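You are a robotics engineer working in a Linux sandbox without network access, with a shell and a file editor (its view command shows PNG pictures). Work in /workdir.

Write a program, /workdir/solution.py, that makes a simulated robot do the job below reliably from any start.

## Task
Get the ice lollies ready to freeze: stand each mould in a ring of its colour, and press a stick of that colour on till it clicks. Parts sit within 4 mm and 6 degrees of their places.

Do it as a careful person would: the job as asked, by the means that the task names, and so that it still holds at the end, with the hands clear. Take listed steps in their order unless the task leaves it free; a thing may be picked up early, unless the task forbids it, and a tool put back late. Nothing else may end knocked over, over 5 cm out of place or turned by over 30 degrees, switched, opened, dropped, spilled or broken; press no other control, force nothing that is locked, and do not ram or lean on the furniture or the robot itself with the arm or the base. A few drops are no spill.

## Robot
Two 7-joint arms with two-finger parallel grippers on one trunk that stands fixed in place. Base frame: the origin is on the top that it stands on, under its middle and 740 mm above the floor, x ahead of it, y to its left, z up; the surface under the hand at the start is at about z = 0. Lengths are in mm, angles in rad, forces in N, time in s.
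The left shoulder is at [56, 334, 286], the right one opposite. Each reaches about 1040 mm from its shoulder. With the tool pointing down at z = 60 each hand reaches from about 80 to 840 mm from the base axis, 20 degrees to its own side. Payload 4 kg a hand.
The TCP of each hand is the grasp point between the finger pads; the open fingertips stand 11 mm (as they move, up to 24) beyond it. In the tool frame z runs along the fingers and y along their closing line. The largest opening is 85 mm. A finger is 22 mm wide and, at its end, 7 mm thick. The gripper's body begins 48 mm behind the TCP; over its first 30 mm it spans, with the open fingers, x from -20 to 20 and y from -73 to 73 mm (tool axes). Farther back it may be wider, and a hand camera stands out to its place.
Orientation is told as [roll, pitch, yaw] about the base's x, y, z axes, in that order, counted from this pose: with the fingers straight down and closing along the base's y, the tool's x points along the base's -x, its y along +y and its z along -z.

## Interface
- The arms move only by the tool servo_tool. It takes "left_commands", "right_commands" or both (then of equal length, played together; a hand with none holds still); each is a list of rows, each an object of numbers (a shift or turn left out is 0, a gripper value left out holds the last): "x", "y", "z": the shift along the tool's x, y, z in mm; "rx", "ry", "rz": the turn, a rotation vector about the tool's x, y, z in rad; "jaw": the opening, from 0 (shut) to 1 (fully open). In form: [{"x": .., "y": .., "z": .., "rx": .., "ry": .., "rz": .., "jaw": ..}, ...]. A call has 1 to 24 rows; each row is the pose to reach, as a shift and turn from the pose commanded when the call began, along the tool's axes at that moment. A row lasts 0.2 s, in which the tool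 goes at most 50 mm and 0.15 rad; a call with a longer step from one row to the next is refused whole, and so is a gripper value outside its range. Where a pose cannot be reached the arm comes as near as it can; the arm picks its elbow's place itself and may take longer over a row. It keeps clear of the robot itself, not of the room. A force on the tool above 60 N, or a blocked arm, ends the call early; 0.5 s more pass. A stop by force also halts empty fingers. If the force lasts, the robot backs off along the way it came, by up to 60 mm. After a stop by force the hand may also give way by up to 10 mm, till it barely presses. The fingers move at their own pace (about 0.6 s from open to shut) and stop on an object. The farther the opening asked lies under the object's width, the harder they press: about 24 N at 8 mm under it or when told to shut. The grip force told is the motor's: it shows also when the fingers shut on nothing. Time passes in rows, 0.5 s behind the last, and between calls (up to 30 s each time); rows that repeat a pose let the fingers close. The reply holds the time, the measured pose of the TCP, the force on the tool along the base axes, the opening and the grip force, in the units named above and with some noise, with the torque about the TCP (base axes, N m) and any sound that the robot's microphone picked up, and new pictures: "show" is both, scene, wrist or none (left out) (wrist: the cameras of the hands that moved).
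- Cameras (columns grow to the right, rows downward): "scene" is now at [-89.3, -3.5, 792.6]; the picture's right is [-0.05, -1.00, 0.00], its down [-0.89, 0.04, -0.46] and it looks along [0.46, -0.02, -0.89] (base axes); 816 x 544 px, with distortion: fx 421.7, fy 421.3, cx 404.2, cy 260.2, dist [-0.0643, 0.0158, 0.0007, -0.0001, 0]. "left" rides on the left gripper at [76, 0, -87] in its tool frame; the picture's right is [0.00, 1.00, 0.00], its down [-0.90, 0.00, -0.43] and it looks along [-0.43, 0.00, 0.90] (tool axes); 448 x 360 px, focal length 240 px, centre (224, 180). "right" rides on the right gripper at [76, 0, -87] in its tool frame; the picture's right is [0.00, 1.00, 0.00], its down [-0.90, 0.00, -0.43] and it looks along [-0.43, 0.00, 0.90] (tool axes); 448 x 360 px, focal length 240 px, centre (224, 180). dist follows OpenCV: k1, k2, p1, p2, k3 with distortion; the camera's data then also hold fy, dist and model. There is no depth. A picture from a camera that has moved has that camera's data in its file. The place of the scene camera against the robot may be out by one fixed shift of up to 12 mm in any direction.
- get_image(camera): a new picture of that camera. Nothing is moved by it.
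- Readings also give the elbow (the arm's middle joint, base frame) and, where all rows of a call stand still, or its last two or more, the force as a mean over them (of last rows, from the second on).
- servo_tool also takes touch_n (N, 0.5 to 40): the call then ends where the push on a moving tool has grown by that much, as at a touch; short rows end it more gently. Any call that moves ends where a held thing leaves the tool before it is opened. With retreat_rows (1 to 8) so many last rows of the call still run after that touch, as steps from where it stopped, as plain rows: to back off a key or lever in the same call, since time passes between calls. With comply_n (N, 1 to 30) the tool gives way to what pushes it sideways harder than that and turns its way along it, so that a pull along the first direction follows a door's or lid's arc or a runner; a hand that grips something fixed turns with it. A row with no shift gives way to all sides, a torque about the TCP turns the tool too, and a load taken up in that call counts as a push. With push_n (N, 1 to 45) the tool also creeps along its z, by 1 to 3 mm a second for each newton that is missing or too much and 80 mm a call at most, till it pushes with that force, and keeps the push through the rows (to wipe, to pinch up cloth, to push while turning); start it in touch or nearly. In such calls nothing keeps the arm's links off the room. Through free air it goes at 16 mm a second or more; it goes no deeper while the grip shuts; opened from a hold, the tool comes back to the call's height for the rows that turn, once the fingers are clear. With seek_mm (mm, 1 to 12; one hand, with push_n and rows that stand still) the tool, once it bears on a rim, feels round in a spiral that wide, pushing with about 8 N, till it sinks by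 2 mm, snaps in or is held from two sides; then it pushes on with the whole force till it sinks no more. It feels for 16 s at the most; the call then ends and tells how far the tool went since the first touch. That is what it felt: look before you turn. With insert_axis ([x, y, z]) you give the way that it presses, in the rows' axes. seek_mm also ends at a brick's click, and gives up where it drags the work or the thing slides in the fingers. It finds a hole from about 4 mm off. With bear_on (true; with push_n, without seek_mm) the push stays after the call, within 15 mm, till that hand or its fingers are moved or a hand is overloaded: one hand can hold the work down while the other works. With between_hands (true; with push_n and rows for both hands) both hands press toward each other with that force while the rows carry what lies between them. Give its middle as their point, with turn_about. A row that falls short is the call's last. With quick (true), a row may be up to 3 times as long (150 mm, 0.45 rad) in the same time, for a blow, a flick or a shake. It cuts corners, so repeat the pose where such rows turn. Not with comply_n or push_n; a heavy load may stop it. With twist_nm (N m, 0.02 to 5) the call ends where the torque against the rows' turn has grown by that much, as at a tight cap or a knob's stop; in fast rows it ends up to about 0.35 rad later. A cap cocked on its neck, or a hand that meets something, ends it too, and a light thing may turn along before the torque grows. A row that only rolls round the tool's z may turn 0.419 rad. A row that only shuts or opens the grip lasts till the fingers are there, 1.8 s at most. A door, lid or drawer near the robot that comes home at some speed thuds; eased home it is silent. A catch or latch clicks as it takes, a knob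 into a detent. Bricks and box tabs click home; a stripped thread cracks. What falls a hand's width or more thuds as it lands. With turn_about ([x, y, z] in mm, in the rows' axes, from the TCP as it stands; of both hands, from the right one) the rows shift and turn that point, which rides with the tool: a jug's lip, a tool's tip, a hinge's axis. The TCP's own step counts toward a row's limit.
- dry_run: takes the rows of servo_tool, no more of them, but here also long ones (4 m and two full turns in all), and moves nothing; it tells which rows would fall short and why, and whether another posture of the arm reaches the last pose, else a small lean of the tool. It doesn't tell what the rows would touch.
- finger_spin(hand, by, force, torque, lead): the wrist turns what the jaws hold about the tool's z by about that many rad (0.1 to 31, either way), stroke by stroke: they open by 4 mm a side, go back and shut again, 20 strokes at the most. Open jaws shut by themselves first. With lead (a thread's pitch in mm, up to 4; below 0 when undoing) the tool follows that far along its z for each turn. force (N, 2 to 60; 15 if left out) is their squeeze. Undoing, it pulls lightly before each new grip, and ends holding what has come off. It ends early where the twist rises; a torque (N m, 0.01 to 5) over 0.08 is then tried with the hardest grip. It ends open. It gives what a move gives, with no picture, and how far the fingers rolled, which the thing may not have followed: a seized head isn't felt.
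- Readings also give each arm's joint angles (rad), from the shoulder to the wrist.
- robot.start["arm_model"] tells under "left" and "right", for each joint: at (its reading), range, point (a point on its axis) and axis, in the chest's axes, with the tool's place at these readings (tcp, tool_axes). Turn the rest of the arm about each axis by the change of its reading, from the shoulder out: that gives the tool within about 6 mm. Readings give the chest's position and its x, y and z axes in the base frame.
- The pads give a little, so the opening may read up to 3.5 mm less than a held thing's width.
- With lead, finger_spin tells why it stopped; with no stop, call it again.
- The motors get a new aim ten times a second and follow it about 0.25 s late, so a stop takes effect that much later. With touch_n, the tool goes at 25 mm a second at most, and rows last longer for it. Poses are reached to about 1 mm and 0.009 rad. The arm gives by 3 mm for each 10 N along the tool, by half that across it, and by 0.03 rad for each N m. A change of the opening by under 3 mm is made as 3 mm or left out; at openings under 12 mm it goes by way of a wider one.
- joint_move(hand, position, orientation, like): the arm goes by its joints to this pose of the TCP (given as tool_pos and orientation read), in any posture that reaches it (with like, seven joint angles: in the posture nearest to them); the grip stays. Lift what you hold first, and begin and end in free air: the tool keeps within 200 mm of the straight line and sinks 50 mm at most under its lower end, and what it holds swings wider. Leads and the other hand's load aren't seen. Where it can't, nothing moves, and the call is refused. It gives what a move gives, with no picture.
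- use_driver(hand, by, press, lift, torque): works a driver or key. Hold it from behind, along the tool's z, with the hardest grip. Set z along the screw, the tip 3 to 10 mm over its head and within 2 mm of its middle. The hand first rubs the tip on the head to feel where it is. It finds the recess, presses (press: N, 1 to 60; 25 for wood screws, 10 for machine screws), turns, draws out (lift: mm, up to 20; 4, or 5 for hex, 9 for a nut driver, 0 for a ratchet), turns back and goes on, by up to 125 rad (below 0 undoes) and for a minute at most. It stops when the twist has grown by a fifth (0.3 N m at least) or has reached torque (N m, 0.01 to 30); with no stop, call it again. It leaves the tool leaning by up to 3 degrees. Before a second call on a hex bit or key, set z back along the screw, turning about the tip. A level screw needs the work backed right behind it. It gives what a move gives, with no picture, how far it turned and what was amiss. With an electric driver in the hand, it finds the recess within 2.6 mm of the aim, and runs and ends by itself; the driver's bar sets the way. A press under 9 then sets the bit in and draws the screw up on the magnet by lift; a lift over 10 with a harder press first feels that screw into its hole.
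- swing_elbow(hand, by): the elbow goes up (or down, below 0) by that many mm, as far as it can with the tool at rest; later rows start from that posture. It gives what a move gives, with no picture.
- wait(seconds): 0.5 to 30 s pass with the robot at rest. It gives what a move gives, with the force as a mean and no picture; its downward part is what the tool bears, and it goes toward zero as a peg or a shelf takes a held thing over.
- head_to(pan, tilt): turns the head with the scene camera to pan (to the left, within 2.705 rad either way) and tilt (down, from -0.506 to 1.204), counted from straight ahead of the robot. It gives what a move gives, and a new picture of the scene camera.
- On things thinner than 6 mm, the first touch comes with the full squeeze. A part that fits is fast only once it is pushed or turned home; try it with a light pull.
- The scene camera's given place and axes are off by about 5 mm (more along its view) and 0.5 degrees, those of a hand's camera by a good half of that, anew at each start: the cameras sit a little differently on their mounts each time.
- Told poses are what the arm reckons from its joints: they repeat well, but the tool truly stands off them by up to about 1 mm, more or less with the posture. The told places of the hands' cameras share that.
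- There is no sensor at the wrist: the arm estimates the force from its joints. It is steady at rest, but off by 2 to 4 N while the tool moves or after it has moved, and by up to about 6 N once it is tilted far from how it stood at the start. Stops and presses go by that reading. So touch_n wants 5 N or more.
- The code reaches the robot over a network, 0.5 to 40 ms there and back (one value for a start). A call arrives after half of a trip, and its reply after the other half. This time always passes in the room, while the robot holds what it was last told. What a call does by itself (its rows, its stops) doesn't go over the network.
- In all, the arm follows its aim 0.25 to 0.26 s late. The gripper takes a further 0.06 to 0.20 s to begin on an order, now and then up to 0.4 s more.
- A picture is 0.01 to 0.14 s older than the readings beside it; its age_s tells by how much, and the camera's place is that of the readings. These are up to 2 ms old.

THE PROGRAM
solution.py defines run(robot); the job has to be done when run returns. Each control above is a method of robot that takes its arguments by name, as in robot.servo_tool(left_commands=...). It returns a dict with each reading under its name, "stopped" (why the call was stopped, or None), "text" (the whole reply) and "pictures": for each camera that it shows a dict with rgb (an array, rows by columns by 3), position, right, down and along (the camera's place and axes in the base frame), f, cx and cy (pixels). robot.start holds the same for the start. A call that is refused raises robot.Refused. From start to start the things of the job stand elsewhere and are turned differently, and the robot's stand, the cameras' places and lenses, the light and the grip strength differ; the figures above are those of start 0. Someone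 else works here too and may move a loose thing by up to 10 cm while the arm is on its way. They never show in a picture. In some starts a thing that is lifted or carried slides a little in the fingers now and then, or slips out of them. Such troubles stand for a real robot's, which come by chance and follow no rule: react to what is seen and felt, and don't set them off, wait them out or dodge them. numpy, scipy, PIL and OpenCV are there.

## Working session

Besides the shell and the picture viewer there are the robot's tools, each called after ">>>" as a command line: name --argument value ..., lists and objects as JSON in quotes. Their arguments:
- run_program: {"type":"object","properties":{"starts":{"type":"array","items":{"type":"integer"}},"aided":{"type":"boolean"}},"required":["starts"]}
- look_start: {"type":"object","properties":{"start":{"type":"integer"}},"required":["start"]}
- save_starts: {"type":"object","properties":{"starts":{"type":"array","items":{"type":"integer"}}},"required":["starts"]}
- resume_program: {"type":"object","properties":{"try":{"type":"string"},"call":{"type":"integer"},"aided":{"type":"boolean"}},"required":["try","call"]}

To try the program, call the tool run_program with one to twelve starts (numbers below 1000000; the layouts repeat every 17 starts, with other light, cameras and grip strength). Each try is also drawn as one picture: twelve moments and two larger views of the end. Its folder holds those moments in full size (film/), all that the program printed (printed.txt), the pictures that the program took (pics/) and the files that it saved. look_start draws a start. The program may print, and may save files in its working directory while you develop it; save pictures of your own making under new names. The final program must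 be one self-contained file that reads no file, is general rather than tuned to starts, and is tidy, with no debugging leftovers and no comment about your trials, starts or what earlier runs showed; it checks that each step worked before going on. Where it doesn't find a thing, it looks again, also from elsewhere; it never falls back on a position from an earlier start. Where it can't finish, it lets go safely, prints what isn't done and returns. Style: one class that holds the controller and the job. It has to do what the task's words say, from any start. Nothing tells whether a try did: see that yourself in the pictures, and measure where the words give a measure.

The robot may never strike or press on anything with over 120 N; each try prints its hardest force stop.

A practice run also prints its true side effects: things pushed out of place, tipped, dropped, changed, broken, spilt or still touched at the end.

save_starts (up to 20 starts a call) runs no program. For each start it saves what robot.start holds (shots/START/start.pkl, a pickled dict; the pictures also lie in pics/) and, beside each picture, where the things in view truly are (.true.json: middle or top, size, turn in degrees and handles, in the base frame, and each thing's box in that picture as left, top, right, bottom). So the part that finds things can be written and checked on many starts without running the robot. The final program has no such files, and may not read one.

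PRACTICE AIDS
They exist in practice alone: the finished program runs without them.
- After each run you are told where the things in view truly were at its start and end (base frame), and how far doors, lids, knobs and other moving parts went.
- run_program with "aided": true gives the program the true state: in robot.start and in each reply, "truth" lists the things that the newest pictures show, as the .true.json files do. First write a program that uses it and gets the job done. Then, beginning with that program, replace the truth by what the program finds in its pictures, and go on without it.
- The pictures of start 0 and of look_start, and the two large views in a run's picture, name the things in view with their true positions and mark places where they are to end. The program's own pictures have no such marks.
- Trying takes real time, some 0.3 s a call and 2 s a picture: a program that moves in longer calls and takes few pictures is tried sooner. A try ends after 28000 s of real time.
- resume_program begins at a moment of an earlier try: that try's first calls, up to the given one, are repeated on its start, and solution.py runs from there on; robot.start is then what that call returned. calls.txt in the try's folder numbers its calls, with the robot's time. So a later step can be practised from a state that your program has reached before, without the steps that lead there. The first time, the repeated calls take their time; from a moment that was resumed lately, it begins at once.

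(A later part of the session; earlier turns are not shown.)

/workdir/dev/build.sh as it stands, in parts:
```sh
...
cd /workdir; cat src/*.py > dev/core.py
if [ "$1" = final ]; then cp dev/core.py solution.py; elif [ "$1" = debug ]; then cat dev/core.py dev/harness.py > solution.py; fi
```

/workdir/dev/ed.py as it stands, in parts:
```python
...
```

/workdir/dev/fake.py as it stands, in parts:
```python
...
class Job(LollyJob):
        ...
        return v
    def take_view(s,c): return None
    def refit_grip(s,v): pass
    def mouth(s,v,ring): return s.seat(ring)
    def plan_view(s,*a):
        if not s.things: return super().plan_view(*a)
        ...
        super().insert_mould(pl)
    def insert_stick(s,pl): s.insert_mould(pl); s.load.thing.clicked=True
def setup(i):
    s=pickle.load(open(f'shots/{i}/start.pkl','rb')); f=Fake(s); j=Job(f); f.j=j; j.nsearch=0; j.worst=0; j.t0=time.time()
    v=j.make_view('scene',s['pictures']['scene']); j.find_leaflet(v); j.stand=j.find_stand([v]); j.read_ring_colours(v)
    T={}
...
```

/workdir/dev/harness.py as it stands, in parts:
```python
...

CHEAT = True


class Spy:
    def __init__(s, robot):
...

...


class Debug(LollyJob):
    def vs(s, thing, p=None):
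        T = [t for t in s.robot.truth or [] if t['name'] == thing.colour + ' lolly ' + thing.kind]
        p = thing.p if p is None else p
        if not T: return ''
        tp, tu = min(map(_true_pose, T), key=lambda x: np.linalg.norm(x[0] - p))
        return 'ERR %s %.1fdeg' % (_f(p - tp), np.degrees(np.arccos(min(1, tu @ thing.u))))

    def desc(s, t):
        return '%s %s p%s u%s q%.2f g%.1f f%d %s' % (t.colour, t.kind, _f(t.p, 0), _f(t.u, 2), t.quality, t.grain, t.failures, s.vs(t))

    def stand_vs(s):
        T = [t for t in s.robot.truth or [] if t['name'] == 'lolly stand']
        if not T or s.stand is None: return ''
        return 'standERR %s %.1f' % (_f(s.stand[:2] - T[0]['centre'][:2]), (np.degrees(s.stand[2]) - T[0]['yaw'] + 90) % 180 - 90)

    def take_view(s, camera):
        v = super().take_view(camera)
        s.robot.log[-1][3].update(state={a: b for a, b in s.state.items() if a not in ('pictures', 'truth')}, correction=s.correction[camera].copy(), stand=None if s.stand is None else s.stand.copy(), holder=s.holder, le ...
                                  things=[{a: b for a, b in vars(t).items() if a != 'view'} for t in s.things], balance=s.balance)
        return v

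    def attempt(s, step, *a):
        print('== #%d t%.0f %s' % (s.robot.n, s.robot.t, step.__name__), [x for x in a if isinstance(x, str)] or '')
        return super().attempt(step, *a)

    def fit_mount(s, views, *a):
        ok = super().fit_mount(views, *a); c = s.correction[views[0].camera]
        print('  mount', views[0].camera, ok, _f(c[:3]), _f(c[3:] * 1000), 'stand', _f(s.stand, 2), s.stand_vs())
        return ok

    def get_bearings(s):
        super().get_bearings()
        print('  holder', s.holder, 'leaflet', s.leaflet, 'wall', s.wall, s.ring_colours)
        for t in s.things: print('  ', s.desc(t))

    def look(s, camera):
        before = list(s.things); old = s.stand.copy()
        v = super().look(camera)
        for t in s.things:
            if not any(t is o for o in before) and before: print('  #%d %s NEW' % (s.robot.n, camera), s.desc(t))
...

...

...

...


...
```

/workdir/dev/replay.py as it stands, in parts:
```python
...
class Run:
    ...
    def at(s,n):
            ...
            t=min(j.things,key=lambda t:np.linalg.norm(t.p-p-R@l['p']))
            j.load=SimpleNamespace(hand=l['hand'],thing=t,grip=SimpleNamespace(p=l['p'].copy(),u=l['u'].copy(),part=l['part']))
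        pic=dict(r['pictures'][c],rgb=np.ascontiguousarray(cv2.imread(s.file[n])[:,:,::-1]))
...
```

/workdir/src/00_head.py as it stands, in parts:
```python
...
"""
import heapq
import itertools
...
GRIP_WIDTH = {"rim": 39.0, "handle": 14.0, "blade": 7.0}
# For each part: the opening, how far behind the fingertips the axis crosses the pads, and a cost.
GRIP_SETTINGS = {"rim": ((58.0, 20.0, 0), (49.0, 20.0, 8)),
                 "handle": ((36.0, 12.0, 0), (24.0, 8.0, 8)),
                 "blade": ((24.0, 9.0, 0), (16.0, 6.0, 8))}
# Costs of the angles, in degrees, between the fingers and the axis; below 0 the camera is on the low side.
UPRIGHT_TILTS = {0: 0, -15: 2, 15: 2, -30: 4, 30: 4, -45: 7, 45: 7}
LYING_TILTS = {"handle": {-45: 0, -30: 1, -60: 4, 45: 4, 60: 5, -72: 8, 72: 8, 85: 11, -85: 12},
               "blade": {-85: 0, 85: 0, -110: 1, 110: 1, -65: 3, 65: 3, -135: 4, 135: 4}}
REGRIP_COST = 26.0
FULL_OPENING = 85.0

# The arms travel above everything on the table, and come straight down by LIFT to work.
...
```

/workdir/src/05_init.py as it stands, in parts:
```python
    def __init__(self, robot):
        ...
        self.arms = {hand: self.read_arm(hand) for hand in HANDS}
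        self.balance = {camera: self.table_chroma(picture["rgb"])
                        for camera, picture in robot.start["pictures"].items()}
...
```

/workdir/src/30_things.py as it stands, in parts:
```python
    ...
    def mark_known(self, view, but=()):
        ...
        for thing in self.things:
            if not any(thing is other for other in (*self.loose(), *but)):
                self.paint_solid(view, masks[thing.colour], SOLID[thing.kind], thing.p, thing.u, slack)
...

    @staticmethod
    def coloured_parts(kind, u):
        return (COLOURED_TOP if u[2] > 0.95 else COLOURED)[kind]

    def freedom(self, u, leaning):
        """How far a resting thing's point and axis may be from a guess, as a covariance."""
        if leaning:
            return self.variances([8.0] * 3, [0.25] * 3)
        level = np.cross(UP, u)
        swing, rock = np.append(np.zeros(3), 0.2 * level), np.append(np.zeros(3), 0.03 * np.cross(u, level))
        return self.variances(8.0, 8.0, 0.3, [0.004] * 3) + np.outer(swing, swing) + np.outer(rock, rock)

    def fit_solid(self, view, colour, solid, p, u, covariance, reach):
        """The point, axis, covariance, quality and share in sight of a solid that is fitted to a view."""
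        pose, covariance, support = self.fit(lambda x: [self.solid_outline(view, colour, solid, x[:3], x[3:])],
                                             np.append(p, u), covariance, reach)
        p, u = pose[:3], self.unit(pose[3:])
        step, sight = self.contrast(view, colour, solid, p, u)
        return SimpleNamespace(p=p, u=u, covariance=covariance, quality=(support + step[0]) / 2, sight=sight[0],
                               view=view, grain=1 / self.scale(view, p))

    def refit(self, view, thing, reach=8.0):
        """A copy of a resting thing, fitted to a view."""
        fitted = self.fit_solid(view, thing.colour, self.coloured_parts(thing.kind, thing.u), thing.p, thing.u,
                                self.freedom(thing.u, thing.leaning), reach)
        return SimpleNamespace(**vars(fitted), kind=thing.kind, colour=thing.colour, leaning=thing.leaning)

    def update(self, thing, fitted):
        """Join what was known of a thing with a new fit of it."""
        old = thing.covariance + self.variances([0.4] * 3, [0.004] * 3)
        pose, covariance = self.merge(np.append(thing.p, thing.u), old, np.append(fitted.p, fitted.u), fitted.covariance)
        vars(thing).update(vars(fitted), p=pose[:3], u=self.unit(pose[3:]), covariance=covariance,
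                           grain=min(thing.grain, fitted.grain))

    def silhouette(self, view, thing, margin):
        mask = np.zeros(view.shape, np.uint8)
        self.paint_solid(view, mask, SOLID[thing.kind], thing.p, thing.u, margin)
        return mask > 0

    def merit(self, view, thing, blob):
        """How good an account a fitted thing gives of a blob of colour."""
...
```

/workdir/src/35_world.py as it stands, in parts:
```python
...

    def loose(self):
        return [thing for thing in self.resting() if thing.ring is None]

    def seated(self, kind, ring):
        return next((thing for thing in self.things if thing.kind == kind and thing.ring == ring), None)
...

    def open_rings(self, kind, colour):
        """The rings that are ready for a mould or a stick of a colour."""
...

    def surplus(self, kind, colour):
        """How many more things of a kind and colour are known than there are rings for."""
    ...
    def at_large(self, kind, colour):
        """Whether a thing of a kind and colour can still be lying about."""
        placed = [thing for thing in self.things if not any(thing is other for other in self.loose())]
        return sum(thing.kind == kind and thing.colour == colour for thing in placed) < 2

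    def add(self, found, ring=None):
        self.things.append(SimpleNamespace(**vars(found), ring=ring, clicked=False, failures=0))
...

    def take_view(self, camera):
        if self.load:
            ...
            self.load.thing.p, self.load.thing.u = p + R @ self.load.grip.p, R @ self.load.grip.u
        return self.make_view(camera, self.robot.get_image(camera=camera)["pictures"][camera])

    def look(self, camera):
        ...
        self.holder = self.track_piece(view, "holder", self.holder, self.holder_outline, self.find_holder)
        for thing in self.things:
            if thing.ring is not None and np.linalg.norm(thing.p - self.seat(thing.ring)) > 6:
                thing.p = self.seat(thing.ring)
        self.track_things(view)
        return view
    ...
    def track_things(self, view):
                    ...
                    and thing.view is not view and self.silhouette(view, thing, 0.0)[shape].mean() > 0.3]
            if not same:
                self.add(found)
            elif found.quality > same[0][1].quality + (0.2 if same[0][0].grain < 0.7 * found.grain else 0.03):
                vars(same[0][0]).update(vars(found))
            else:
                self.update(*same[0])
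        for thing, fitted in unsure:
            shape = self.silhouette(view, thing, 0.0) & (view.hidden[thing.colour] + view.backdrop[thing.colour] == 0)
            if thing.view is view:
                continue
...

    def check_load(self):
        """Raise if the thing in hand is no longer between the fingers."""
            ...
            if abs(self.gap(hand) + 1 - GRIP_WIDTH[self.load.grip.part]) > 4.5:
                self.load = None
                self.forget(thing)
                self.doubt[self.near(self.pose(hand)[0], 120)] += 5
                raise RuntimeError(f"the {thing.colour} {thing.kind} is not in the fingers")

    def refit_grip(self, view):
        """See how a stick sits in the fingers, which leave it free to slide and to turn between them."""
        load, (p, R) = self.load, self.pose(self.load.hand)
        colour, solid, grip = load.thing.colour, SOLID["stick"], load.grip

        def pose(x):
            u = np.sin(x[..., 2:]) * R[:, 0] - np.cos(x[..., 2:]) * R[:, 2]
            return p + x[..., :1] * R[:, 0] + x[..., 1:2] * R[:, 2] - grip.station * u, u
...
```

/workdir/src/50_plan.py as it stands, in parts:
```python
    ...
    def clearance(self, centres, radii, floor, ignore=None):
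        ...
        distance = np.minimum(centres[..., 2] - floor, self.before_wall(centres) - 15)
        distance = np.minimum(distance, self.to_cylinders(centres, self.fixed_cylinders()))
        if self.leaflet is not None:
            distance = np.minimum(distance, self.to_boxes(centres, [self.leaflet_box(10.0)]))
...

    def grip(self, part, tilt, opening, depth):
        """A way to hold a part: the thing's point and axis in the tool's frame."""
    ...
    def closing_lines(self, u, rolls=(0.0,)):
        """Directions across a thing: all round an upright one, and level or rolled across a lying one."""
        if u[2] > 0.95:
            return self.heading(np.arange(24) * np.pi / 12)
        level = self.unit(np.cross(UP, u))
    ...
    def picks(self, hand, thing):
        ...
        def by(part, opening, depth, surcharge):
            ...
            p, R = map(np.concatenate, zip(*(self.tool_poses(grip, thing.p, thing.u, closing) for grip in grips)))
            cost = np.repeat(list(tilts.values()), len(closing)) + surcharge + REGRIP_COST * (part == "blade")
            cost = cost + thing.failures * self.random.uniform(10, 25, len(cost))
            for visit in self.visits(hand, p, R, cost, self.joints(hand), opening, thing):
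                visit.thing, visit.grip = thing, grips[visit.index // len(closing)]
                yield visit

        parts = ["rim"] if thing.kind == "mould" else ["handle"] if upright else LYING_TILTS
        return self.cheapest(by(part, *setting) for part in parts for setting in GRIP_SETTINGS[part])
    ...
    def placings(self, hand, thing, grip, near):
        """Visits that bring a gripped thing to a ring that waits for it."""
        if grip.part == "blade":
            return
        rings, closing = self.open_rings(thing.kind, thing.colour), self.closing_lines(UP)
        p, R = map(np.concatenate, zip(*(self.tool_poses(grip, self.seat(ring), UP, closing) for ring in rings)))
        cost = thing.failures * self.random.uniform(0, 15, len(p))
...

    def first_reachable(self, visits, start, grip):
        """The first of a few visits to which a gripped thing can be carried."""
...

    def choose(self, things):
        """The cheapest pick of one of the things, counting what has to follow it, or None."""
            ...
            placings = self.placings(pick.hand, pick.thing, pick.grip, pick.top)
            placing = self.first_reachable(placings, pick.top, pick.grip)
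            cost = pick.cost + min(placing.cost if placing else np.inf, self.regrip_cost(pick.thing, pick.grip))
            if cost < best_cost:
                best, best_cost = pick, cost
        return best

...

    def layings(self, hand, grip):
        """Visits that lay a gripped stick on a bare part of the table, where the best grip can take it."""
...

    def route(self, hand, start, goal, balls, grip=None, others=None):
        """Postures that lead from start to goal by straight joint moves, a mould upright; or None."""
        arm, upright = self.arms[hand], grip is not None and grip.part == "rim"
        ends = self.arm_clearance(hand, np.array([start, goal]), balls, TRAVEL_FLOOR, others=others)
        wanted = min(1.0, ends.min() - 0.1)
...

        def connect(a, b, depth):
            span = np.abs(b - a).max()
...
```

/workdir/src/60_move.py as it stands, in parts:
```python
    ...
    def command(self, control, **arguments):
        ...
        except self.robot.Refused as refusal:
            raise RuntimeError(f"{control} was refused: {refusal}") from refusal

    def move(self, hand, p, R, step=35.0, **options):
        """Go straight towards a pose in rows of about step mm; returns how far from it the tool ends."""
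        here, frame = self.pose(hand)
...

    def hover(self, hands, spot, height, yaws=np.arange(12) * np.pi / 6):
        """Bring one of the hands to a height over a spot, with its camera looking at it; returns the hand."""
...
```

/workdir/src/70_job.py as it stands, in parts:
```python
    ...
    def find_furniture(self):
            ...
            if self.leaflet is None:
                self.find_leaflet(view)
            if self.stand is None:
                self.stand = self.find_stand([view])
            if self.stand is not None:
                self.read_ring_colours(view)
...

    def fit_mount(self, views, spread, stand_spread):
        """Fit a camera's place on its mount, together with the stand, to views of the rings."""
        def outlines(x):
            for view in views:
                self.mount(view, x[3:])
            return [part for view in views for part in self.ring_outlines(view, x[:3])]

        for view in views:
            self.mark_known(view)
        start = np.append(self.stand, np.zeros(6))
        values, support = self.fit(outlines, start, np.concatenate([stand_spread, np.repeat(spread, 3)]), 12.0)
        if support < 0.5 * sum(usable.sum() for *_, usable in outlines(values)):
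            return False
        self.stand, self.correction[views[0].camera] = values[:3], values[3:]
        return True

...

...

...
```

View /tmp/m.png

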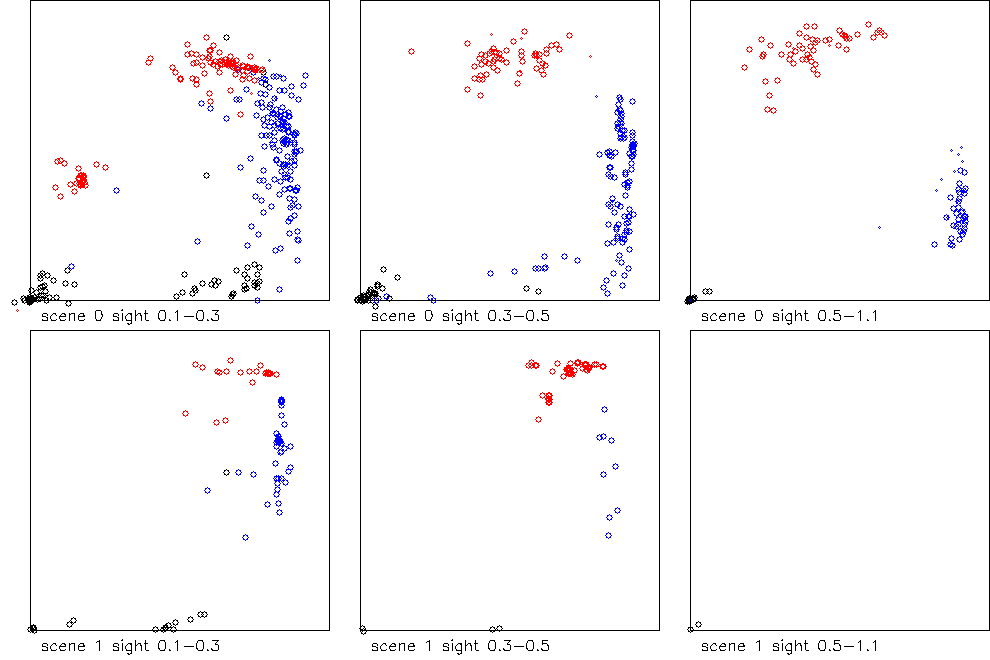

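```bash
cd /workdir; python3 - <<'E'
import sys; sys.path.insert(0,'/workdir/dev')
from ed import *
# ---- constants
between('src/00_head.py','# For each part: the opening','REGRIP_COST','''# For each part: the opening, how far behind the fingertips the axis crosses the pads, and a cost.
GRIP_SETTINGS = {"rim": ((58.0, 20.0, 0), (49.0, 20.0, 8)),
                 "handle": ((36.0, 12.0, 0), (24.0, 8.0, 8)),
                 "blade": ((24.0, 9.0, 0), (16.0, 6.0, 8))}
LYING_RIM_SETTINGS = ((58.0, 10.0, 0), (49.0, 8.0, 8))
# Costs of the angles, in degrees, between the fingers and the axis; below 0 the camera is on the low side.
UPRIGHT_TILTS = {0: 0, -15: 2, 15: 2, -30: 4, 30: 4, -45: 7, 45: 7}
LYING_TILTS = {"rim": {-45: 0, 45: 0, -30: 1, 30: 1, -60: 3, 60: 3, -75: 8, 75: 8},
               "handle": {-45: 0, -30: 1, -60: 4, 45: 7, 60: 8, -72: 8, 72: 11, -85: 12, 85: 14},
               "blade": {-85: 0, 85: 0, -110: 1, 110: 1, -65: 3, 65: 3, -135: 4, 135: 4}}
''')
sub('src/00_head.py','FULL_OPENING = 85.0','FULL_OPENING, RELEASE_OPENING = 85.0, 58.0')
sub('src/05_init.py','''        self.load = None
''','''        self.load = None
        self.clicks = 0
        self.rings_in_doubt = False
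''')
sub('src/05_init.py','''        self.balance =''','''        self.head = np.array(robot.start["pictures"]["scene"]["position"], float)
        self.balance =''')
# ---- world
sub('src/35_world.py','''        colour, solid, grip = load.thing.colour, SOLID["stick"], load.grip
''','''        colour, solid, grip = load.thing.colour, SOLID["stick"], load.grip
        if grip.part != "handle" or grip.u[0] > -0.3:
            return
''')
sub('src/35_world.py','''"""See how a stick sits in the fingers, which leave it free to slide and to turn between them."""''','''"""See how far a stick has slid and turned between the fingers, if the grip shows it from the side."""''')
between('src/35_world.py','    def open_rings','    def surplus','''    def open_rings(self, thing):
        """The rings that are ready for a thing and have nothing else lying on them."""
        others = [(other.p, other.u, part) for other in self.loose() if other is not thing for part in SOLID[other.kind]]
        return [ring for ring in np.flatnonzero(self.ring_colours == thing.colour)
                if not self.seated(thing.kind, ring) and (thing.kind == "mould" or self.seated("mould", ring))
                and self.to_cylinders(self.seat(ring) - [[0, 0, 0], [0, 0, 25]], others).min() > 20]

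''')
between('src/35_world.py','        for thing in self.things:\n            if thing.ring is not None and np','        self.track_things(view)','''        for thing in self.things:
            if thing.ring is not None:
                thing.p = self.seat(thing.ring)
''')
sub('src/35_world.py','''    def check_load(self):''','''    def read_ring(self, view, ring):
        """How many of mould and stick a view shows in a ring, or None if it cannot tell; and where their mouth is."""
        self.mark_known(view, but=[thing for thing in self.things if thing.ring == ring])
        mould, stick = (self.fit_solid(view, self.ring_colours[ring], solid, self.seat(ring), UP,
                                       self.variances(1.5, 1.5, play, [0.01] * 3), 4.0)
                        for solid, play in (((RIM,), 0.5), ((RIM, LID, HANDLE, HANDLE_END), 1.5)))
        sight = min(mould.sight, stick.sight)
        if sight > 0.3 and stick.quality > max(mould.quality + 0.05, 0.6):
            return 2, stick.p
        if sight > 0.3 and mould.quality > max(stick.quality + 0.1, 0.7):
            return 1, mould.p
        return 0 if sight > 0.45 and max(mould.quality, stick.quality) < 0.2 else None, self.seat(ring)

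    def settle_ring(self, ring, count):
        """Take it that a ring holds so many of mould and stick."""
        for kind, there in zip(KINDS, (count > 0, count > 1)):
            thing = self.seated(kind, ring)
            if thing and not there:
                self.forget(thing)
                self.doubt[self.near(thing.p, 200)] += 1
            elif there and not thing:
                self.things = [other for other in self.things if np.linalg.norm(other.p - self.seat(ring)) > 20
                               or not self.is_loose(other)]
                self.add(SimpleNamespace(kind=kind, colour=self.ring_colours[ring], p=self.seat(ring), u=UP), ring)

    def check_load(self):''')
sub('src/35_world.py','''                self.load = None
                self.forget(thing)
''','''                self.load, self.rings_in_doubt = None, self.rings_in_doubt or self.load.lifted
                self.forget(thing)
''')
between('src/35_world.py','    def loose(self)','    def seated','''    def is_loose(self, thing):
        return thing.ring is None and not (self.load and thing is self.load.thing)

    def loose(self):
        return list(filter(self.is_loose, self.things))

''')
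between('src/35_world.py','        placed = [thing for thing in self.things if not any','    def add(','''        return sum((thing.kind, thing.colour) == (kind, colour) for thing in self.things if not self.is_loose(thing)) < 2

''')
sub('src/30_things.py','if not any(thing is other for other in (*self.loose(), *but)):','if not self.is_loose(thing) and not any(thing is other for other in but):')

# ---- planner
sub('src/50_plan.py','''        distance = np.minimum(distance, self.to_cylinders(centres, self.fixed_cylinders()))
''','''        head = self.head, UP, (-170.0, 70.0, 100.0, 100.0)
        distance = np.minimum(distance, self.to_cylinders(centres, [head, *self.fixed_cylinders()]))
''')
between('src/50_plan.py','    @staticmethod\n    def away','    def grip(self','''    @staticmethod
    def away(R, side=UP):
        """The way nearest to straight up that keeps between the fingers and does not run against a side.

        It is scaled to a rise of one.
        """
        way, closing = UP - np.clip(side[2], -0.7, 0) * side, R[..., 1]
        way = way - (closing @ way)[..., None] * closing
        return way / np.maximum(way[..., 2:], 0.5)

    def sweep(self, hand, q, p, R, heights, balls, ignore, side):
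        """Follow n poses through heights above them: the postures, and the least clearance on the way."""
        path, least = [], np.inf
        for height in heights:
            q, sound = self.follow(self.arms[hand], q, p + height * self.away(R, side), R)
            least = np.minimum(least, np.where(sound, self.arm_clearance(hand, q, balls, 0.0, ignore), -1.0))
            path.append(q)
        return np.stack(path, 1), least

    def visits(self, hand, p, R, cost, near, gap, ignore=None, lift=LIFT, side=UP):
        """Ways for an arm to come straight down on one of n poses, roughly the cheapest first."""
        arm, balls = self.arms[hand], self.hand_balls(gap)
        clearance = self.clearance(p[:, None] + balls[:, :3] @ R.transpose(0, 2, 1), balls[:, 3], 0.0, ignore)
        usable = np.flatnonzero(clearance > TIGHT)
        if not len(usable):
            return
        index, q, swivel = self.postures(arm, p[usable], R[usable])
        index = usable[index]
        cost = cost[index] + 2 * np.abs(swivel) + 14 * np.abs(R[index, 2, 1])
        order = np.argsort(cost + self.crowding(clearance[index]) + self.effort(q, near) + self.awkwardness(arm, q))
        for batch in filter(len, np.split(order, (60, 180, 420, 900))):
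            which = index[batch]
            heights = lift * np.array([0, 0.12, 0.3, 0.6, 1])
            path, least = self.sweep(hand, q[batch], p[which], R[which], heights, balls, ignore, side)
            total = (cost[batch] + self.crowding(least) + self.effort(path[:, -1], near)
                     + self.awkwardness(arm, path).max(1))
            for k in np.argsort(total):
                if least[k] > TIGHT:
                    yield SimpleNamespace(hand=hand, index=which[k], p=p[which[k]], R=R[which[k]], path=path[k],
                                          top=path[k, -1], gap=gap, side=side, clearance=least[k], cost=total[k])

''')
sub('src/50_plan.py','''        if u[2] > 0.95:
            return self.heading''','''        if abs(u[2]) > 0.95:
            return self.heading''')
sub('src/50_plan.py','''            for visit in self.visits(hand, p, R, cost, self.joints(hand), opening, thing):
''','''            side = -thing.u if part == "blade" else thing.u
            for visit in self.visits(hand, p, R, cost, self.joints(hand), opening, thing, side=side):
''')
between('src/50_plan.py','        parts = ["rim"] if','    @staticmethod\n    def cheapest','''        if thing.kind == "mould":
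            return self.cheapest(by("rim", *setting) for setting in
                                 (GRIP_SETTINGS["rim"] if upright else LYING_RIM_SETTINGS))
        parts = ("handle",) if upright else ("handle", "blade")
        return self.cheapest(by(part, *setting) for part in parts for setting in GRIP_SETTINGS[part])

''')
between('src/50_plan.py','        if grip.part == "blade":\n            return\n','        p, R = map(np.concatenate, zip(*(self.tool_poses(grip, self.seat','''        rings, closing = self.open_rings(thing), self.closing_lines(UP)
        if grip.part == "blade" or not rings:
            return
''')
sub('src/50_plan.py','''            if cost < best_cost:
                best, best_cost = pick, cost
''','''            if cost < best_cost and self.first_reachable([pick], self.joints(pick.hand), None):
                best, best_cost = pick, cost
''')
between('src/50_plan.py','    def layings','    def route','''    def layings(self, hand, thing, grip):
        """Visits that put a gripped thing on a bare part of the table, where the best grip can take it."""
        table = self.plan_view(self.look("scene"), "white", 0.0)
        bare = (cv2.blur(table, (25, 25)).ravel() < -0.9) & (self.cells % 50 == 0).all(1)
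        axes = UP[None] if thing.kind == "mould" else self.heading(np.arange(8) * np.pi / 4)
        spots = np.column_stack([self.cells[bare], np.full(bare.sum(), self.depth_below(thing.kind, axes[0]))])
        spots = spots[self.clearance(spots[:, None], np.array([65.0]), -1000.0) > 0.3]
        spots = spots[np.argsort(np.linalg.norm(spots - self.seat(1), axis=1))[:40]]
        lies = [(p, u) for p in spots for u in axes]

        def visits(hand, grip, lies, gap):
            p, R = map(np.concatenate, zip(*(self.tool_poses(grip, p, u, self.closing_lines(u)) for p, u in lies)))
            return self.visits(hand, p, R, np.zeros(len(p)), self.joints(hand), gap)

        if lies and thing.kind == "stick":
            best = self.grip("handle", -45, *GRIP_SETTINGS["handle"][0][:2])
            easy = {visit.index // 2 for other in HANDS
                    for visit in itertools.islice(visits(other, best, lies, best.opening), 80) if visit.clearance > 1.1}
            lies = [lies[k] for k in easy]
        return visits(hand, grip, lies, RELEASE_OPENING) if lies else ()

''')
between('src/50_plan.py','        ends = self.arm_clearance(hand, np.array([start, goal])','        def connect','''        ends = np.array([start, goal])
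        at_ends = self.arm_clearance(hand, ends, balls, TRAVEL_FLOOR, others=others) - 0.1

        def tilt(q):
            return np.arccos(np.clip(self.forward(arm, q)[1][:, 2] @ grip.u, -1, 1))

        def strain(q):
            shape, q = q.shape[:-1], q.reshape(-1, 7)
            from_ends = np.maximum(np.abs(q[:, None] - ends).max(-1) - 0.4, 0)
            wanted = np.minimum((at_ends + from_ends).min(1), 1.0)
            total = np.maximum(wanted - self.arm_clearance(hand, q, balls, TRAVEL_FLOOR, others=others), 0)
            if upright:
                total += 10 * np.maximum(tilt(q) - 0.16 - tilt(ends).max(), 0)
            return total.reshape(shape).max(-1)

''')
sub('src/50_plan.py','arm, upright = self.arms[hand], grip is not None and grip.part == "rim"\n','arm, upright = self.arms[hand], grip is not None and grip.part == "rim"\n')

# ---- motion
sub('src/60_move.py','''            raise RuntimeError(f"{control} was refused: {refusal}") from refusal
''','''            raise RuntimeError(f"{control} was refused: {refusal}") from refusal
        self.clicks += any(line.startswith("heard") and ("snap" in line or "click" in line)
                           for line in self.state["text"].splitlines())
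''')
between('src/60_move.py','    def hover(',None,'''    def hover(self, hands, spot, height, yaws=np.arange(12) * np.pi / 6, tilts=(0.0, 0.3, -0.3, 0.6)):
        """Bring one of the hands to a height over a spot, with its camera looking at it; returns the hand."""
        yaw, tilt = self.grid(yaws, tilts)
        R = self.turn(yaw[:, None] * UP) @ self.turn(tilt[:, None] * [0, 1, 0]) @ TOOL_DOWN
        p = np.array([spot[0], spot[1], STAND_SIZE[2]]) - (height - STAND_SIZE[2]) * R[:, :, 2]
        visits = self.cheapest(self.visits(hand, p, R, 15 * np.abs(tilt - tilts[0]), self.joints(hand), self.gap(hand),
                                           lift=0) for hand in hands)
        visit = self.first_reachable(visits)
        if visit is None:
            raise RuntimeError("no hand can look at the spot")
        self.travel(visit)
        return visit.hand

    def facing(self, hand):
        """The yaw of a hand, as hover counts it."""
        closing = self.pose(hand)[1][:, 1]
        return np.arctan2(-closing[0], closing[1])
''')
between('src/50_plan.py','    def first_reachable','    def choose','''    def first_reachable(self, visits, grip=None, start=None):
        """The first of a few visits to which the arm has a way, from a posture or from where it is."""
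        for visit in itertools.islice(visits, 0, 24, 4):
            posture = self.joints(visit.hand) if start is None else start
            if self.route(visit.hand, posture, visit.top, self.carried_balls(visit.gap, grip), grip) is not None:
                return visit
        return None

''')
sub('src/50_plan.py','self.first_reachable(placings, pick.top, pick.grip)','self.first_reachable(placings, pick.grip, pick.top)')
sub('src/50_plan.py','self.first_reachable([pick], self.joints(pick.hand), None)','self.first_reachable([pick])')

# ---- job
sub('src/70_job.py','self.find_stand([view])','self.find_stand(view)')
between('src/70_job.py','    def fit_mount','    def get_bearings','''    def fit_mount(self, views, spread, stand_spread):
        """Fit a camera's place on its mount, together with the stand, to views of the rings."""
        def outlines(x):
            for view in views:
                self.mount(view, x[3:])
            return [self.stand_outline(view, x[:3]) for view in views]

        for view in views:
            self.mark_known(view)
        values, _, support = self.fit(outlines, np.append(self.stand, np.zeros(6)),
                                      self.variances(stand_spread, np.repeat(spread, 3)), 12.0)
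        if support > 0.5:
            self.stand, self.correction[views[0].camera] = values[:3], values[3:]
        return support > 0.5

    def calibrate(self, hand):
        """Find how a hand's camera truly sits, by looking at the stand from three sides."""
        self.hover([hand], self.stand, 290.0)
        views = [self.take_view(hand)]
        stand = self.find_stand(views[0])
        if stand is not None:
            self.stand = stand
        spin = 1.4 * np.sign(self.joints(hand)[6] * self.arms[hand].axes[6, 2])
        for height in (190.0, 230.0):
            self.hover([hand], self.stand, height, self.facing(hand) + spin * np.array([1.0, 1.15]))
            views.append(self.take_view(hand))
        if not self.fit_mount(views, (3.0, 0.007), (10.0, 10.0, 0.1)):
            raise RuntimeError(f"the {hand} camera's views of the stand do not agree")

''')
sub('src/70_job.py','''        self.find_leaflet(view)
        self.look("scene")
''','''        self.find_leaflet(view)
        self.covariances["stand"] = self.variances(1.0, 1.0, 0.005)
        self.look("scene")
''')
between('src/70_job.py','            on_table = (','            doubt = cv2','''            points = np.pad(self.cells, ((0, 0), (0, 1)))
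            on_table = self.on_table(points, 30) & (self.to_cylinders(points, self.fixed_cylinders()) > 20)
''')
between('src/70_job.py','    def aim(',None,'''    def above(self, visit, height):
        return visit.p + height * self.away(visit.R, visit.side)

    def aim(self, visit, p, u, grip, ignore):
        """Correct a visit for a thing that is, or belongs, at (p, u), and line the hand up over it."""
        hand = visit.hand
        p, R = (part[0] for part in self.tool_poses(grip, p, u, visit.R[:, 1]))
        if np.linalg.norm(p - visit.p) > 30 or Rotation.from_matrix(R @ visit.R.T).magnitude() > 0.4:
            raise RuntimeError("the hand's goal has moved")
        height = self.pose(hand)[0][2] - p[2]
        _, clearance = self.sweep(hand, self.joints(hand)[None], p[None], R[None], np.linspace(height, 0, 6),
                                  self.hand_balls(visit.gap), ignore, visit.side)
        if clearance[0] < TIGHT / 2:
            raise RuntimeError("the way down is not free")
        visit.p, visit.R = p, R
        self.go(hand, self.above(visit, height), R)

    def take(self, pick):
        """Take a thing, looking at it from above and again from close by."""
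        hand, thing, kind = pick.hand, pick.thing, pick.thing.kind
        thing.failures += 1
        self.set_jaws(hand, pick.gap)
        self.travel(pick)
        for height in (50.0, None):
            if self.look(hand) is not thing.view or thing.kind != kind:
                if thing.failures > 3:
                    self.forget(thing)
                raise RuntimeError(f"the {thing.colour} {kind} is not where it was")
            self.aim(pick, thing.p, thing.u, pick.grip, thing)
            if height:
                self.go(hand, self.above(pick, height), pick.R)
        if self.feel(hand, pick.p, pick.R) > 3:
            raise RuntimeError(f"the hand met something on its way to the {thing.colour} {kind}")
        self.set_jaws(hand, 28.0 if kind == "mould" else 0.0)
        self.load = SimpleNamespace(hand=hand, thing=thing, grip=pick.grip, pick=pick, tries=0, lifted=False,
                                    covariance=self.variances(1.2, 1.2, 0.03))
        self.check_load()
        self.move(hand, self.above(pick, LIFT), pick.R)
        self.check_load()
        self.load.lifted = True
        thing.failures -= 1

    def deliver(self):
        """Bring the load to its ring; if this grip does not serve, put it down to take it anew."""
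        load = self.load
        hand, thing, grip = load.hand, load.thing, load.grip
        load.tries += 1
        placing = None
        if load.tries < 3:
            placing = self.first_reachable(self.placings(hand, thing, grip, self.joints(hand)), grip)
        if placing and placing.cost <= self.regrip_cost(thing, grip):
            self.place(placing)
        elif load.tries < 6 and (laying := self.first_reachable(self.layings(hand, thing, grip), grip)):
            self.set_down(laying)
        elif placing:
            self.place(placing)
        elif load.tries < 8:
            self.set_down(load.pick)
        else:
            self.let_go()

    def place(self, placing):
        """Carry the load to a ring of its colour and put it in."""
        hand, thing, ring = placing.hand, self.load.thing, placing.ring
        thing.failures += 1
        self.travel(placing)
        for height in (72.0, None):
            view = self.look(hand)
            self.refit_grip(view)
            count, mouth = self.read_ring(view, ring)
            if count not in (None, KINDS.index(thing.kind)):
                self.rings_in_doubt = True
                raise RuntimeError(f"the {thing.colour} ring is not as it should be")
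            self.aim(placing, mouth, UP, self.load.grip, thing)
            if height:
                self.go(hand, self.above(placing, height), placing.R)
            self.check_load()
        if thing.kind == "mould":
            self.insert_mould(placing)
        else:
            thing.clicked = self.insert_stick(placing)
        self.set_jaws(hand, placing.gap)
        self.load = None
        thing.ring, thing.p, thing.u, thing.failures = ring, self.seat(ring), UP, 0
        self.go(hand, self.above(placing, 25.0), placing.R)
        if self.read_ring(self.look(hand), ring)[0] not in (None, KINDS.index(thing.kind) + 1):
            self.rings_in_doubt = True
        self.rise(hand)
        self.look("scene")

    def insert_mould(self, placing):
        """Lower a mould until it stands; one that has slid in the fingers stands sooner."""
        short = self.feel(placing.hand, placing.p - 8 * UP, placing.R) - 8
        self.check_load()
        if short > 28:
            raise RuntimeError("the mould does not go into its ring")

    def insert_stick(self, placing):
        """Lower a stick into its mould, feeling for the mouth if it bears on the rim; True if it clicks."""
        hand, clicks = placing.hand, self.clicks

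        def short():
            self.check_load()
            return 0.0 if self.clicks > clicks else self.pose(hand)[0][2] - placing.p[2]

        self.move(hand, placing.p - 8 * UP, placing.R, step=5.0, touch_n=7.0)
        if 4.5 < short() < 30:
            self.command("servo_tool", **{hand + "_commands": [{}, {}]}, push_n=20.0, seek_mm=8.0,
                         insert_axis=(-placing.R[2]).tolist())
        if short() > 4.5:
            raise RuntimeError("the stick does not go into its mould")
        return self.clicks > clicks or self.push(hand, placing.p, placing.R, (15.0, 28.0))

    def push(self, hand, p, R, forces):
        """Press down past a pose, harder each time; True as soon as something clicks."""
        clicks = self.clicks
        for force in forces:
            self.move(hand, p - (4 + 0.4 * force) * UP, R, step=1.5, touch_n=force)
            if self.clicks > clicks:
                return True
        return False

    def press(self, stick):
        """Press a seated stick home from above with the shut fingertips."""
        stick.failures += 1
        R = self.turn(np.arange(12)[:, None] * np.pi / 6 * UP) @ TOOL_DOWN
        p = np.tile(stick.p + (HANDLE_END[1] + self.fingertip(0.0)) * UP, (len(R), 1))
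        visit = self.first_reachable(self.cheapest(
            self.visits(hand, p, R, np.zeros(len(R)), self.joints(hand), 0.0, stick, 50.0) for hand in HANDS))
        if visit is None:
            raise RuntimeError(f"no hand can press the {stick.colour} stick")
        self.set_jaws(visit.hand, 0.0)
        self.travel(visit)
        self.go(visit.hand, self.above(visit, 12.0), visit.R)
        stick.clicked = self.push(visit.hand, visit.p, visit.R, (20.0, 30.0, 40.0))
        self.go(visit.hand, self.above(visit, 50.0), visit.R)
        self.rings_in_doubt = not stick.clicked

    def set_down(self, visit):
        """Let go of the load where a visit rests it on the table or the holder."""
        self.travel(visit)
        self.go(visit.hand, self.above(visit, 70.0), visit.R)
        self.feel(visit.hand, visit.p - UP, visit.R)
        self.release(visit.gap)

    def let_go(self):
        """Lower the load where it is until it rests on something, and release it."""
        p, R = self.pose(self.load.hand)
        self.feel(self.load.hand, p * [1, 1, 0], R)
        self.release(RELEASE_OPENING)

    def release(self, gap):
        self.check_load()
        hand, thing = self.load.hand, self.load.thing
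        self.follow_load()
        self.set_jaws(hand, gap)
        self.load = None
        thing.failures += 1
        thing.leaning, thing.grain, thing.covariance = False, 10.0, self.freedom(thing.u, True)
        self.rise(hand)
        self.look(hand)

    def inspect(self):
        """Look into the rings from several sides; what is seen there counts, not what was put there."""
        self.rings_in_doubt = False
        unread, yaws = list(range(len(RING_PLACES))), np.arange(12) * np.pi / 6
        for _ in range(3):
            hand = self.hover(HANDS, self.stand, 250.0, yaws, (-0.6, -0.45))
            view = self.look(hand)
            for ring, (count, _) in [(ring, self.read_ring(view, ring)) for ring in unread]:
                if count is not None:
                    self.settle_ring(ring, count)
                    unread.remove(ring)
            if not unread:
                return
            yaws = yaws[np.cos(yaws - self.facing(hand)) < 0.7]

    def undone(self):
        jobs = []
        for ring, colour in enumerate(self.ring_colours):
            stick = self.seated("stick", ring)
            if not self.seated("mould", ring):
                jobs.append(f"one {colour} ring has no mould")
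            elif not stick or not stick.clicked:
                jobs.append(f"one {colour} mould has no stick clicked on")
        return jobs

    def attempt(self, step, *arguments):
        """Run a step; if it fails, say why, bring the hands up and return False."""
        try:
            step(*arguments)
            return True
        except RuntimeError as trouble:
            print(f"{step.__name__}: {trouble}")
        for hand in HANDS:
            with contextlib.suppress(RuntimeError):
                if not self.grip_of(hand) and self.state[hand + "_grasp_force"] > 5:
                    self.set_jaws(hand, min(self.gap(hand) + 22, FULL_OPENING))
                self.rise(hand)
        return False

    def next_pick(self):
        for kind in KINDS:
            pick = self.choose([thing for thing in self.loose()
                                if thing.kind == kind and thing.failures < 7 and self.open_rings(thing)])
            if pick:
                return pick
        return None

    def work(self):
        """Do whatever is next until nothing is left to do or to try."""
        searches = 0
        for _ in range(150):
            unpressed = [thing for thing in self.things if thing.kind == "stick" and thing.ring is not None
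                         and not thing.clicked and thing.failures < 3]
            missing = any(self.surplus(kind, colour) < 0 for kind in KINDS for colour in COLOURS)
            if self.load:
                self.attempt(self.deliver)
            elif self.rings_in_doubt:
                self.attempt(self.inspect)
            elif unpressed:
                self.attempt(self.press, unpressed[0])
            elif not self.undone():
                self.attempt(self.inspect)
                if not self.undone():
                    return
            elif not (missing and searches < 4) and (pick := self.next_pick()):
                searches = searches if missing else 0
                self.attempt(self.take, pick)
            elif searches < 25:
                searches += 1
                self.attempt(self.search)
            else:
                return

    def run(self):
        if self.attempt(self.get_bearings):
            self.work()
        if self.load:
            self.attempt(self.let_go)
        for hand in HANDS:
            self.attempt(self.park, hand)
        for job in self.undone() if self.stand is not None else ["nothing was put into the stand"]:
            print("Not done:", job)


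def run(robot):
    LollyJob(robot).run()
''')
sub('src/00_head.py','import heapq','import contextlib\nimport heapq')
between('src/35_world.py','    def take_view','        return self.make_view','''    def follow_load(self):
        """Put the thing in hand where the hand has it."""
        if self.load:
            p, R = self.pose(self.load.hand)
            self.load.thing.p, self.load.thing.u = p + R @ self.load.grip.p, R @ self.load.grip.u

    def take_view(self, camera):
        self.follow_load()
''')
E
dev/build.sh; python3 -c "
import sys; sys.path.insert(0,'dev'); import core"; grep -n "get_image" -A3 src/35_world.py
```

```text
53:        return self.make_view(camera, self.robot.get_image(camera=camera)["pictures"][camera])
54-
55-    def look(self, camera):
56-        """Take a picture and bring the furniture and the loose things up to date with it."""
```

```bash
cd /workdir; python3 - <<'E'
import sys; sys.path.insert(0,'/workdir/dev')
from ed import *
between('src/35_world.py','            if not same:','        for thing, fitted in unsure:\n            shape','''            if not same:
                self.add(found)
                continue
            thing, fitted = same[0]
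            if found.quality > fitted.quality + np.interp(thing.grain / found.grain, (0.5, 1, 2), (0.2, 0.03, -0.05)):
                vars(thing).update(vars(found))
            else:
                self.update(thing, fitted)
''')
between('dev/harness.py','CHEAT = True','class Spy','INJECT = {}\n\n\n')
between('dev/harness.py','class Debug','def run(robot)','''class Debug(LollyJob):
    def vs(s, thing, p=None):
        T = [t for t in s.robot.truth or [] if t['name'] == thing.colour + ' lolly ' + thing.kind]
        p = thing.p if p is None else p
        if not T: return ''
        c = p - thing.u * (40 if thing.kind == 'mould' else 11.5)
        t = min(T, key=lambda t: np.linalg.norm(c - t['centre']))
        return 'ERR %s %.0fdeg' % (_f(c - t['centre']), np.degrees(np.arccos(np.clip(thing.u[2], -1, 1))) - t['tilt'])

    def desc(s, t):
        return '%s %s p%s u%s q%.2f g%.1f f%d%s %s' % (t.colour, t.kind, _f(t.p, 0), _f(t.u, 2), getattr(t, 'quality', 0), getattr(t, 'grain', 0), t.failures, ' LEAN' * getattr(t, 'leaning', 0), s.vs(t))

    def piece_vs(s, name, place):
        T = [t for t in s.robot.truth or [] if t['name'].endswith(name)]
        if not T or place is None: return ''
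        return '%sERR %s %.1f' % (name, _f(place[:2] - T[0]['centre'][:2]), (np.degrees(place[2]) - T[0]['yaw'] + 90) % 180 - 90)

    def take_view(s, camera):
        v = super().take_view(camera); L = s.load
        s.robot.log[-1][3].update(state={a: b for a, b in s.state.items() if a not in ('pictures', 'truth')}, correction=s.correction[camera].copy(), stand=None if s.stand is None else s.stand.copy(), holder=s.holder, leaflet=s.leaflet, wall=s.wall, ring_colours=s.ring_colours,
                                  things=[{a: b for a, b in vars(t).items() if a != 'view'} for t in s.things], balance=s.balance, covariances=dict(s.covariances))
        if L: s.robot.log[-1][3]['load'] = dict(kind=L.thing.kind, colour=L.thing.colour, p=L.grip.p.copy(), u=L.grip.u.copy(), part=L.grip.part, hand=L.hand, station=L.grip.station, covariance=L.covariance)
        return v

    def attempt(s, step, *a):
        print('== #%d t%.0f %s' % (s.robot.n, s.robot.t, step.__name__), [x for x in a if isinstance(x, str)] or '')
        return super().attempt(step, *a)

    def fit_mount(s, views, *a):
        ok = super().fit_mount(views, *a); c = s.correction[views[0].camera]
        print('  mount', views[0].camera, ok, _f(c[:3]), _f(c[3:] * 1000), 'stand', _f(s.stand, 2), s.piece_vs('stand', s.stand))
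        return ok

    def get_bearings(s):
        super().get_bearings()
        print('  holder', s.holder, s.piece_vs('holder', s.holder), 'leaflet', s.leaflet, 'wall', s.wall, s.ring_colours)
        for t in s.things: print('  ', s.desc(t))

    def look(s, camera):
        before = list(s.things); old = {'stand': s.stand, 'holder': s.holder}
        v = super().look(camera)
        for t in s.things:
            if not any(t is o for o in before) and before: print('  #%d %s NEW' % (s.robot.n, camera), s.desc(t))
        for t in before:
            if not any(t is o for o in s.things): print('  #%d %s GONE' % (s.robot.n, camera), s.desc(t))
        for name, was in old.items():
            now = getattr(s, name)
            if was is not None and np.linalg.norm(now[:2] - was[:2]) > 2: print('  #%d %s %s MOVED %s' % (s.robot.n, camera, name, _f(now - was, 2)), s.piece_vs(name, now))
        return v

    takes = 0

    def take(s, pick):
        g = pick.grip
        print('  pick', pick.hand, g.part, 'b%.0f gap %.0f roll %.2f cl %.1f cost %.1f' % (np.degrees(np.arctan2(g.u[0], -g.u[2])), pick.gap, pick.R[2, 1], pick.clearance, pick.cost), s.desc(pick.thing))
        super().take(pick)
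        s.takes += 1
        s.inject('lifted')

    def inject(s, when):
        how = INJECT.get((s.takes, when))
        if how is not None and s.load:
            del INJECT[s.takes, when]
            hand = s.load.hand; p, R = s.pose(hand); print('  INJECT', when, how)
            s.move(hand, p + how[:3], s.turn(np.array([how[3], 0, 0])) @ R)
            s.set_jaws(hand, 70.0); s.set_jaws(hand, 28.0 if s.load.thing.kind == 'mould' else 0.0)
            s.check_load()

    def aim(s, visit, p, u, grip, ignore, *a, **k):
        if s.load:
            m = s.seated('mould', visit.ring)
            print('  #%d aim ring %s cost %.1f goal%s seat%s' % (s.robot.n, visit.ring, visit.cost, _f(p), _f(p - s.seat(visit.ring))), s.vs(m, p) if m else '', s.piece_vs('stand', s.stand), 'held', s.vs(s.load.thing))
            s.inject('over')
        else:
            print('  #%d aim' % s.robot.n, s.desc(ignore), s.piece_vs('holder', s.holder))
        return super().aim(visit, p, u, grip, ignore, *a, **k)

    def refit_grip(s, view):
        g = s.load.grip; p0, u0 = g.p.copy(), g.u.copy(); before = s.vs(s.load.thing)
        super().refit_grip(view)
        if np.abs(g.p - p0).max() > 1e-6:
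            print('  #%d grip dp%s du %.1fdeg  before %s' % (s.robot.n, _f(g.p - p0), np.degrees(np.arctan2(g.u[0], -g.u[2]) - np.arctan2(u0[0], -u0[2])), before))

    def read_ring(s, view, ring):
        r = super().read_ring(view, ring)
        print('  #%d ring %d reads %s' % (s.robot.n, ring, r[0]))
        return r


''')
sub('dev/replay.py',"part=l['part']))","part=l['part'],station=l.get('station',0)),covariance=l.get('covariance'))")
sub('dev/fake.py',"    def mouth(s,v,ring): return s.seat(ring)\n","    def read_ring(s,v,ring): return None,s.seat(ring)\n    def inspect(s): s.hover(HANDS,s.stand,250.,tilts=(-.6,-.45)); s.rings_in_doubt=False\n")
sub('dev/fake.py',"s.insert_mould(pl); s.load.thing.clicked=True","s.insert_mould(pl); return True")
sub('dev/fake.py',"j.find_stand([v])","j.find_stand(v)")
sub('dev/fake.py',"    def take_view(s,c): return None\n","    def take_view(s,c): return None\n    def release(s,gap):\n        t=s.load.thing; super().release(gap); t.p=np.append(t.p[:2],s.depth_below(t.kind,t.u))\n")
E
cat > dev/brief.sh <<'E'
#!/bin/bash
# brief.sh rundir... : troubles only
for d in "$@"; do echo "##### $d"; grep -E "^[a-z_]+: |^Not done|^END|Traceback|Error|left the tool|thud|REFUSED|NEW|GONE|MOVED|INJECT|seek|== .*(search|inspect|press)" $d/printed.txt | cut -c1-170; done
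E
dev/build.sh debug; (python3 dev/fake.py 0 1 2 3 4 5 6 7 8 > /tmp/o1.txt 2>&1 &  python3 dev/fake.py 9 10 11 12 13 14 15 16 > /tmp/o2.txt 2>&1; wait); cat /tmp/o1.txt /tmp/o2.txt
```

```text
0 n 12 undone [] [] relaid 2 least 1.17 sim 443 hops 64 worst 32 cpu 19
1 n 12 undone [] [] relaid 1 least 0.95 sim 403 hops 51 worst 24 cpu 16
2 n 12 undone [] [] relaid 2 least 0.83 sim 400 hops 51 worst 33 cpu 15
3 n 12 undone [] [] relaid 1 least 1.69 sim 398 hops 52 worst 33 cpu 14
4 n 12 undone [] [] relaid 1 least 1.57 sim 424 hops 52 worst 33 cpu 16
5 n 12 undone [] [] relaid 1 least 1.11 sim 405 hops 47 worst 32 cpu 15
6 n 12 undone [] [] relaid 1 least 1.15 sim 409 hops 53 worst 30 cpu 20
7 n 11 undone ['one green mould has no stick clicked on'] [] relaid 1 least 1.08 sim 359 hops 42 worst 43 cpu 13
8 n 12 undone [] [] relaid 2 least 0.93 sim 437 hops 56 worst 38 cpu 25
9 n 12 undone [] [] relaid 2 least 1.04 sim 448 hops 56 worst 34 cpu 20
10 n 12 undone [] [] relaid 3 least 0.88 sim 466 hops 58 worst 33 cpu 18
11 n 12 undone [] [] relaid 1 least 1.51 sim 412 hops 49 worst 34 cpu 17
12 n 12 undone [] [] relaid 1 least 1.16 sim 399 hops 51 worst 32 cpu 16
13 n 12 undone [] [] relaid 4 least 1.54 sim 484 hops 62 worst 55 cpu 19
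14 n 12 undone [] [] relaid 2 least 1.20 sim 435 hops 54 worst 39 cpu 18
15 n 12 undone [] [] relaid 0 least 0.85 sim 360 hops 45 worst 22 cpu 15
16 n 12 undone [] [] relaid 0 least 1.18 sim 365 hops 46 worst 19 cpu 15
```

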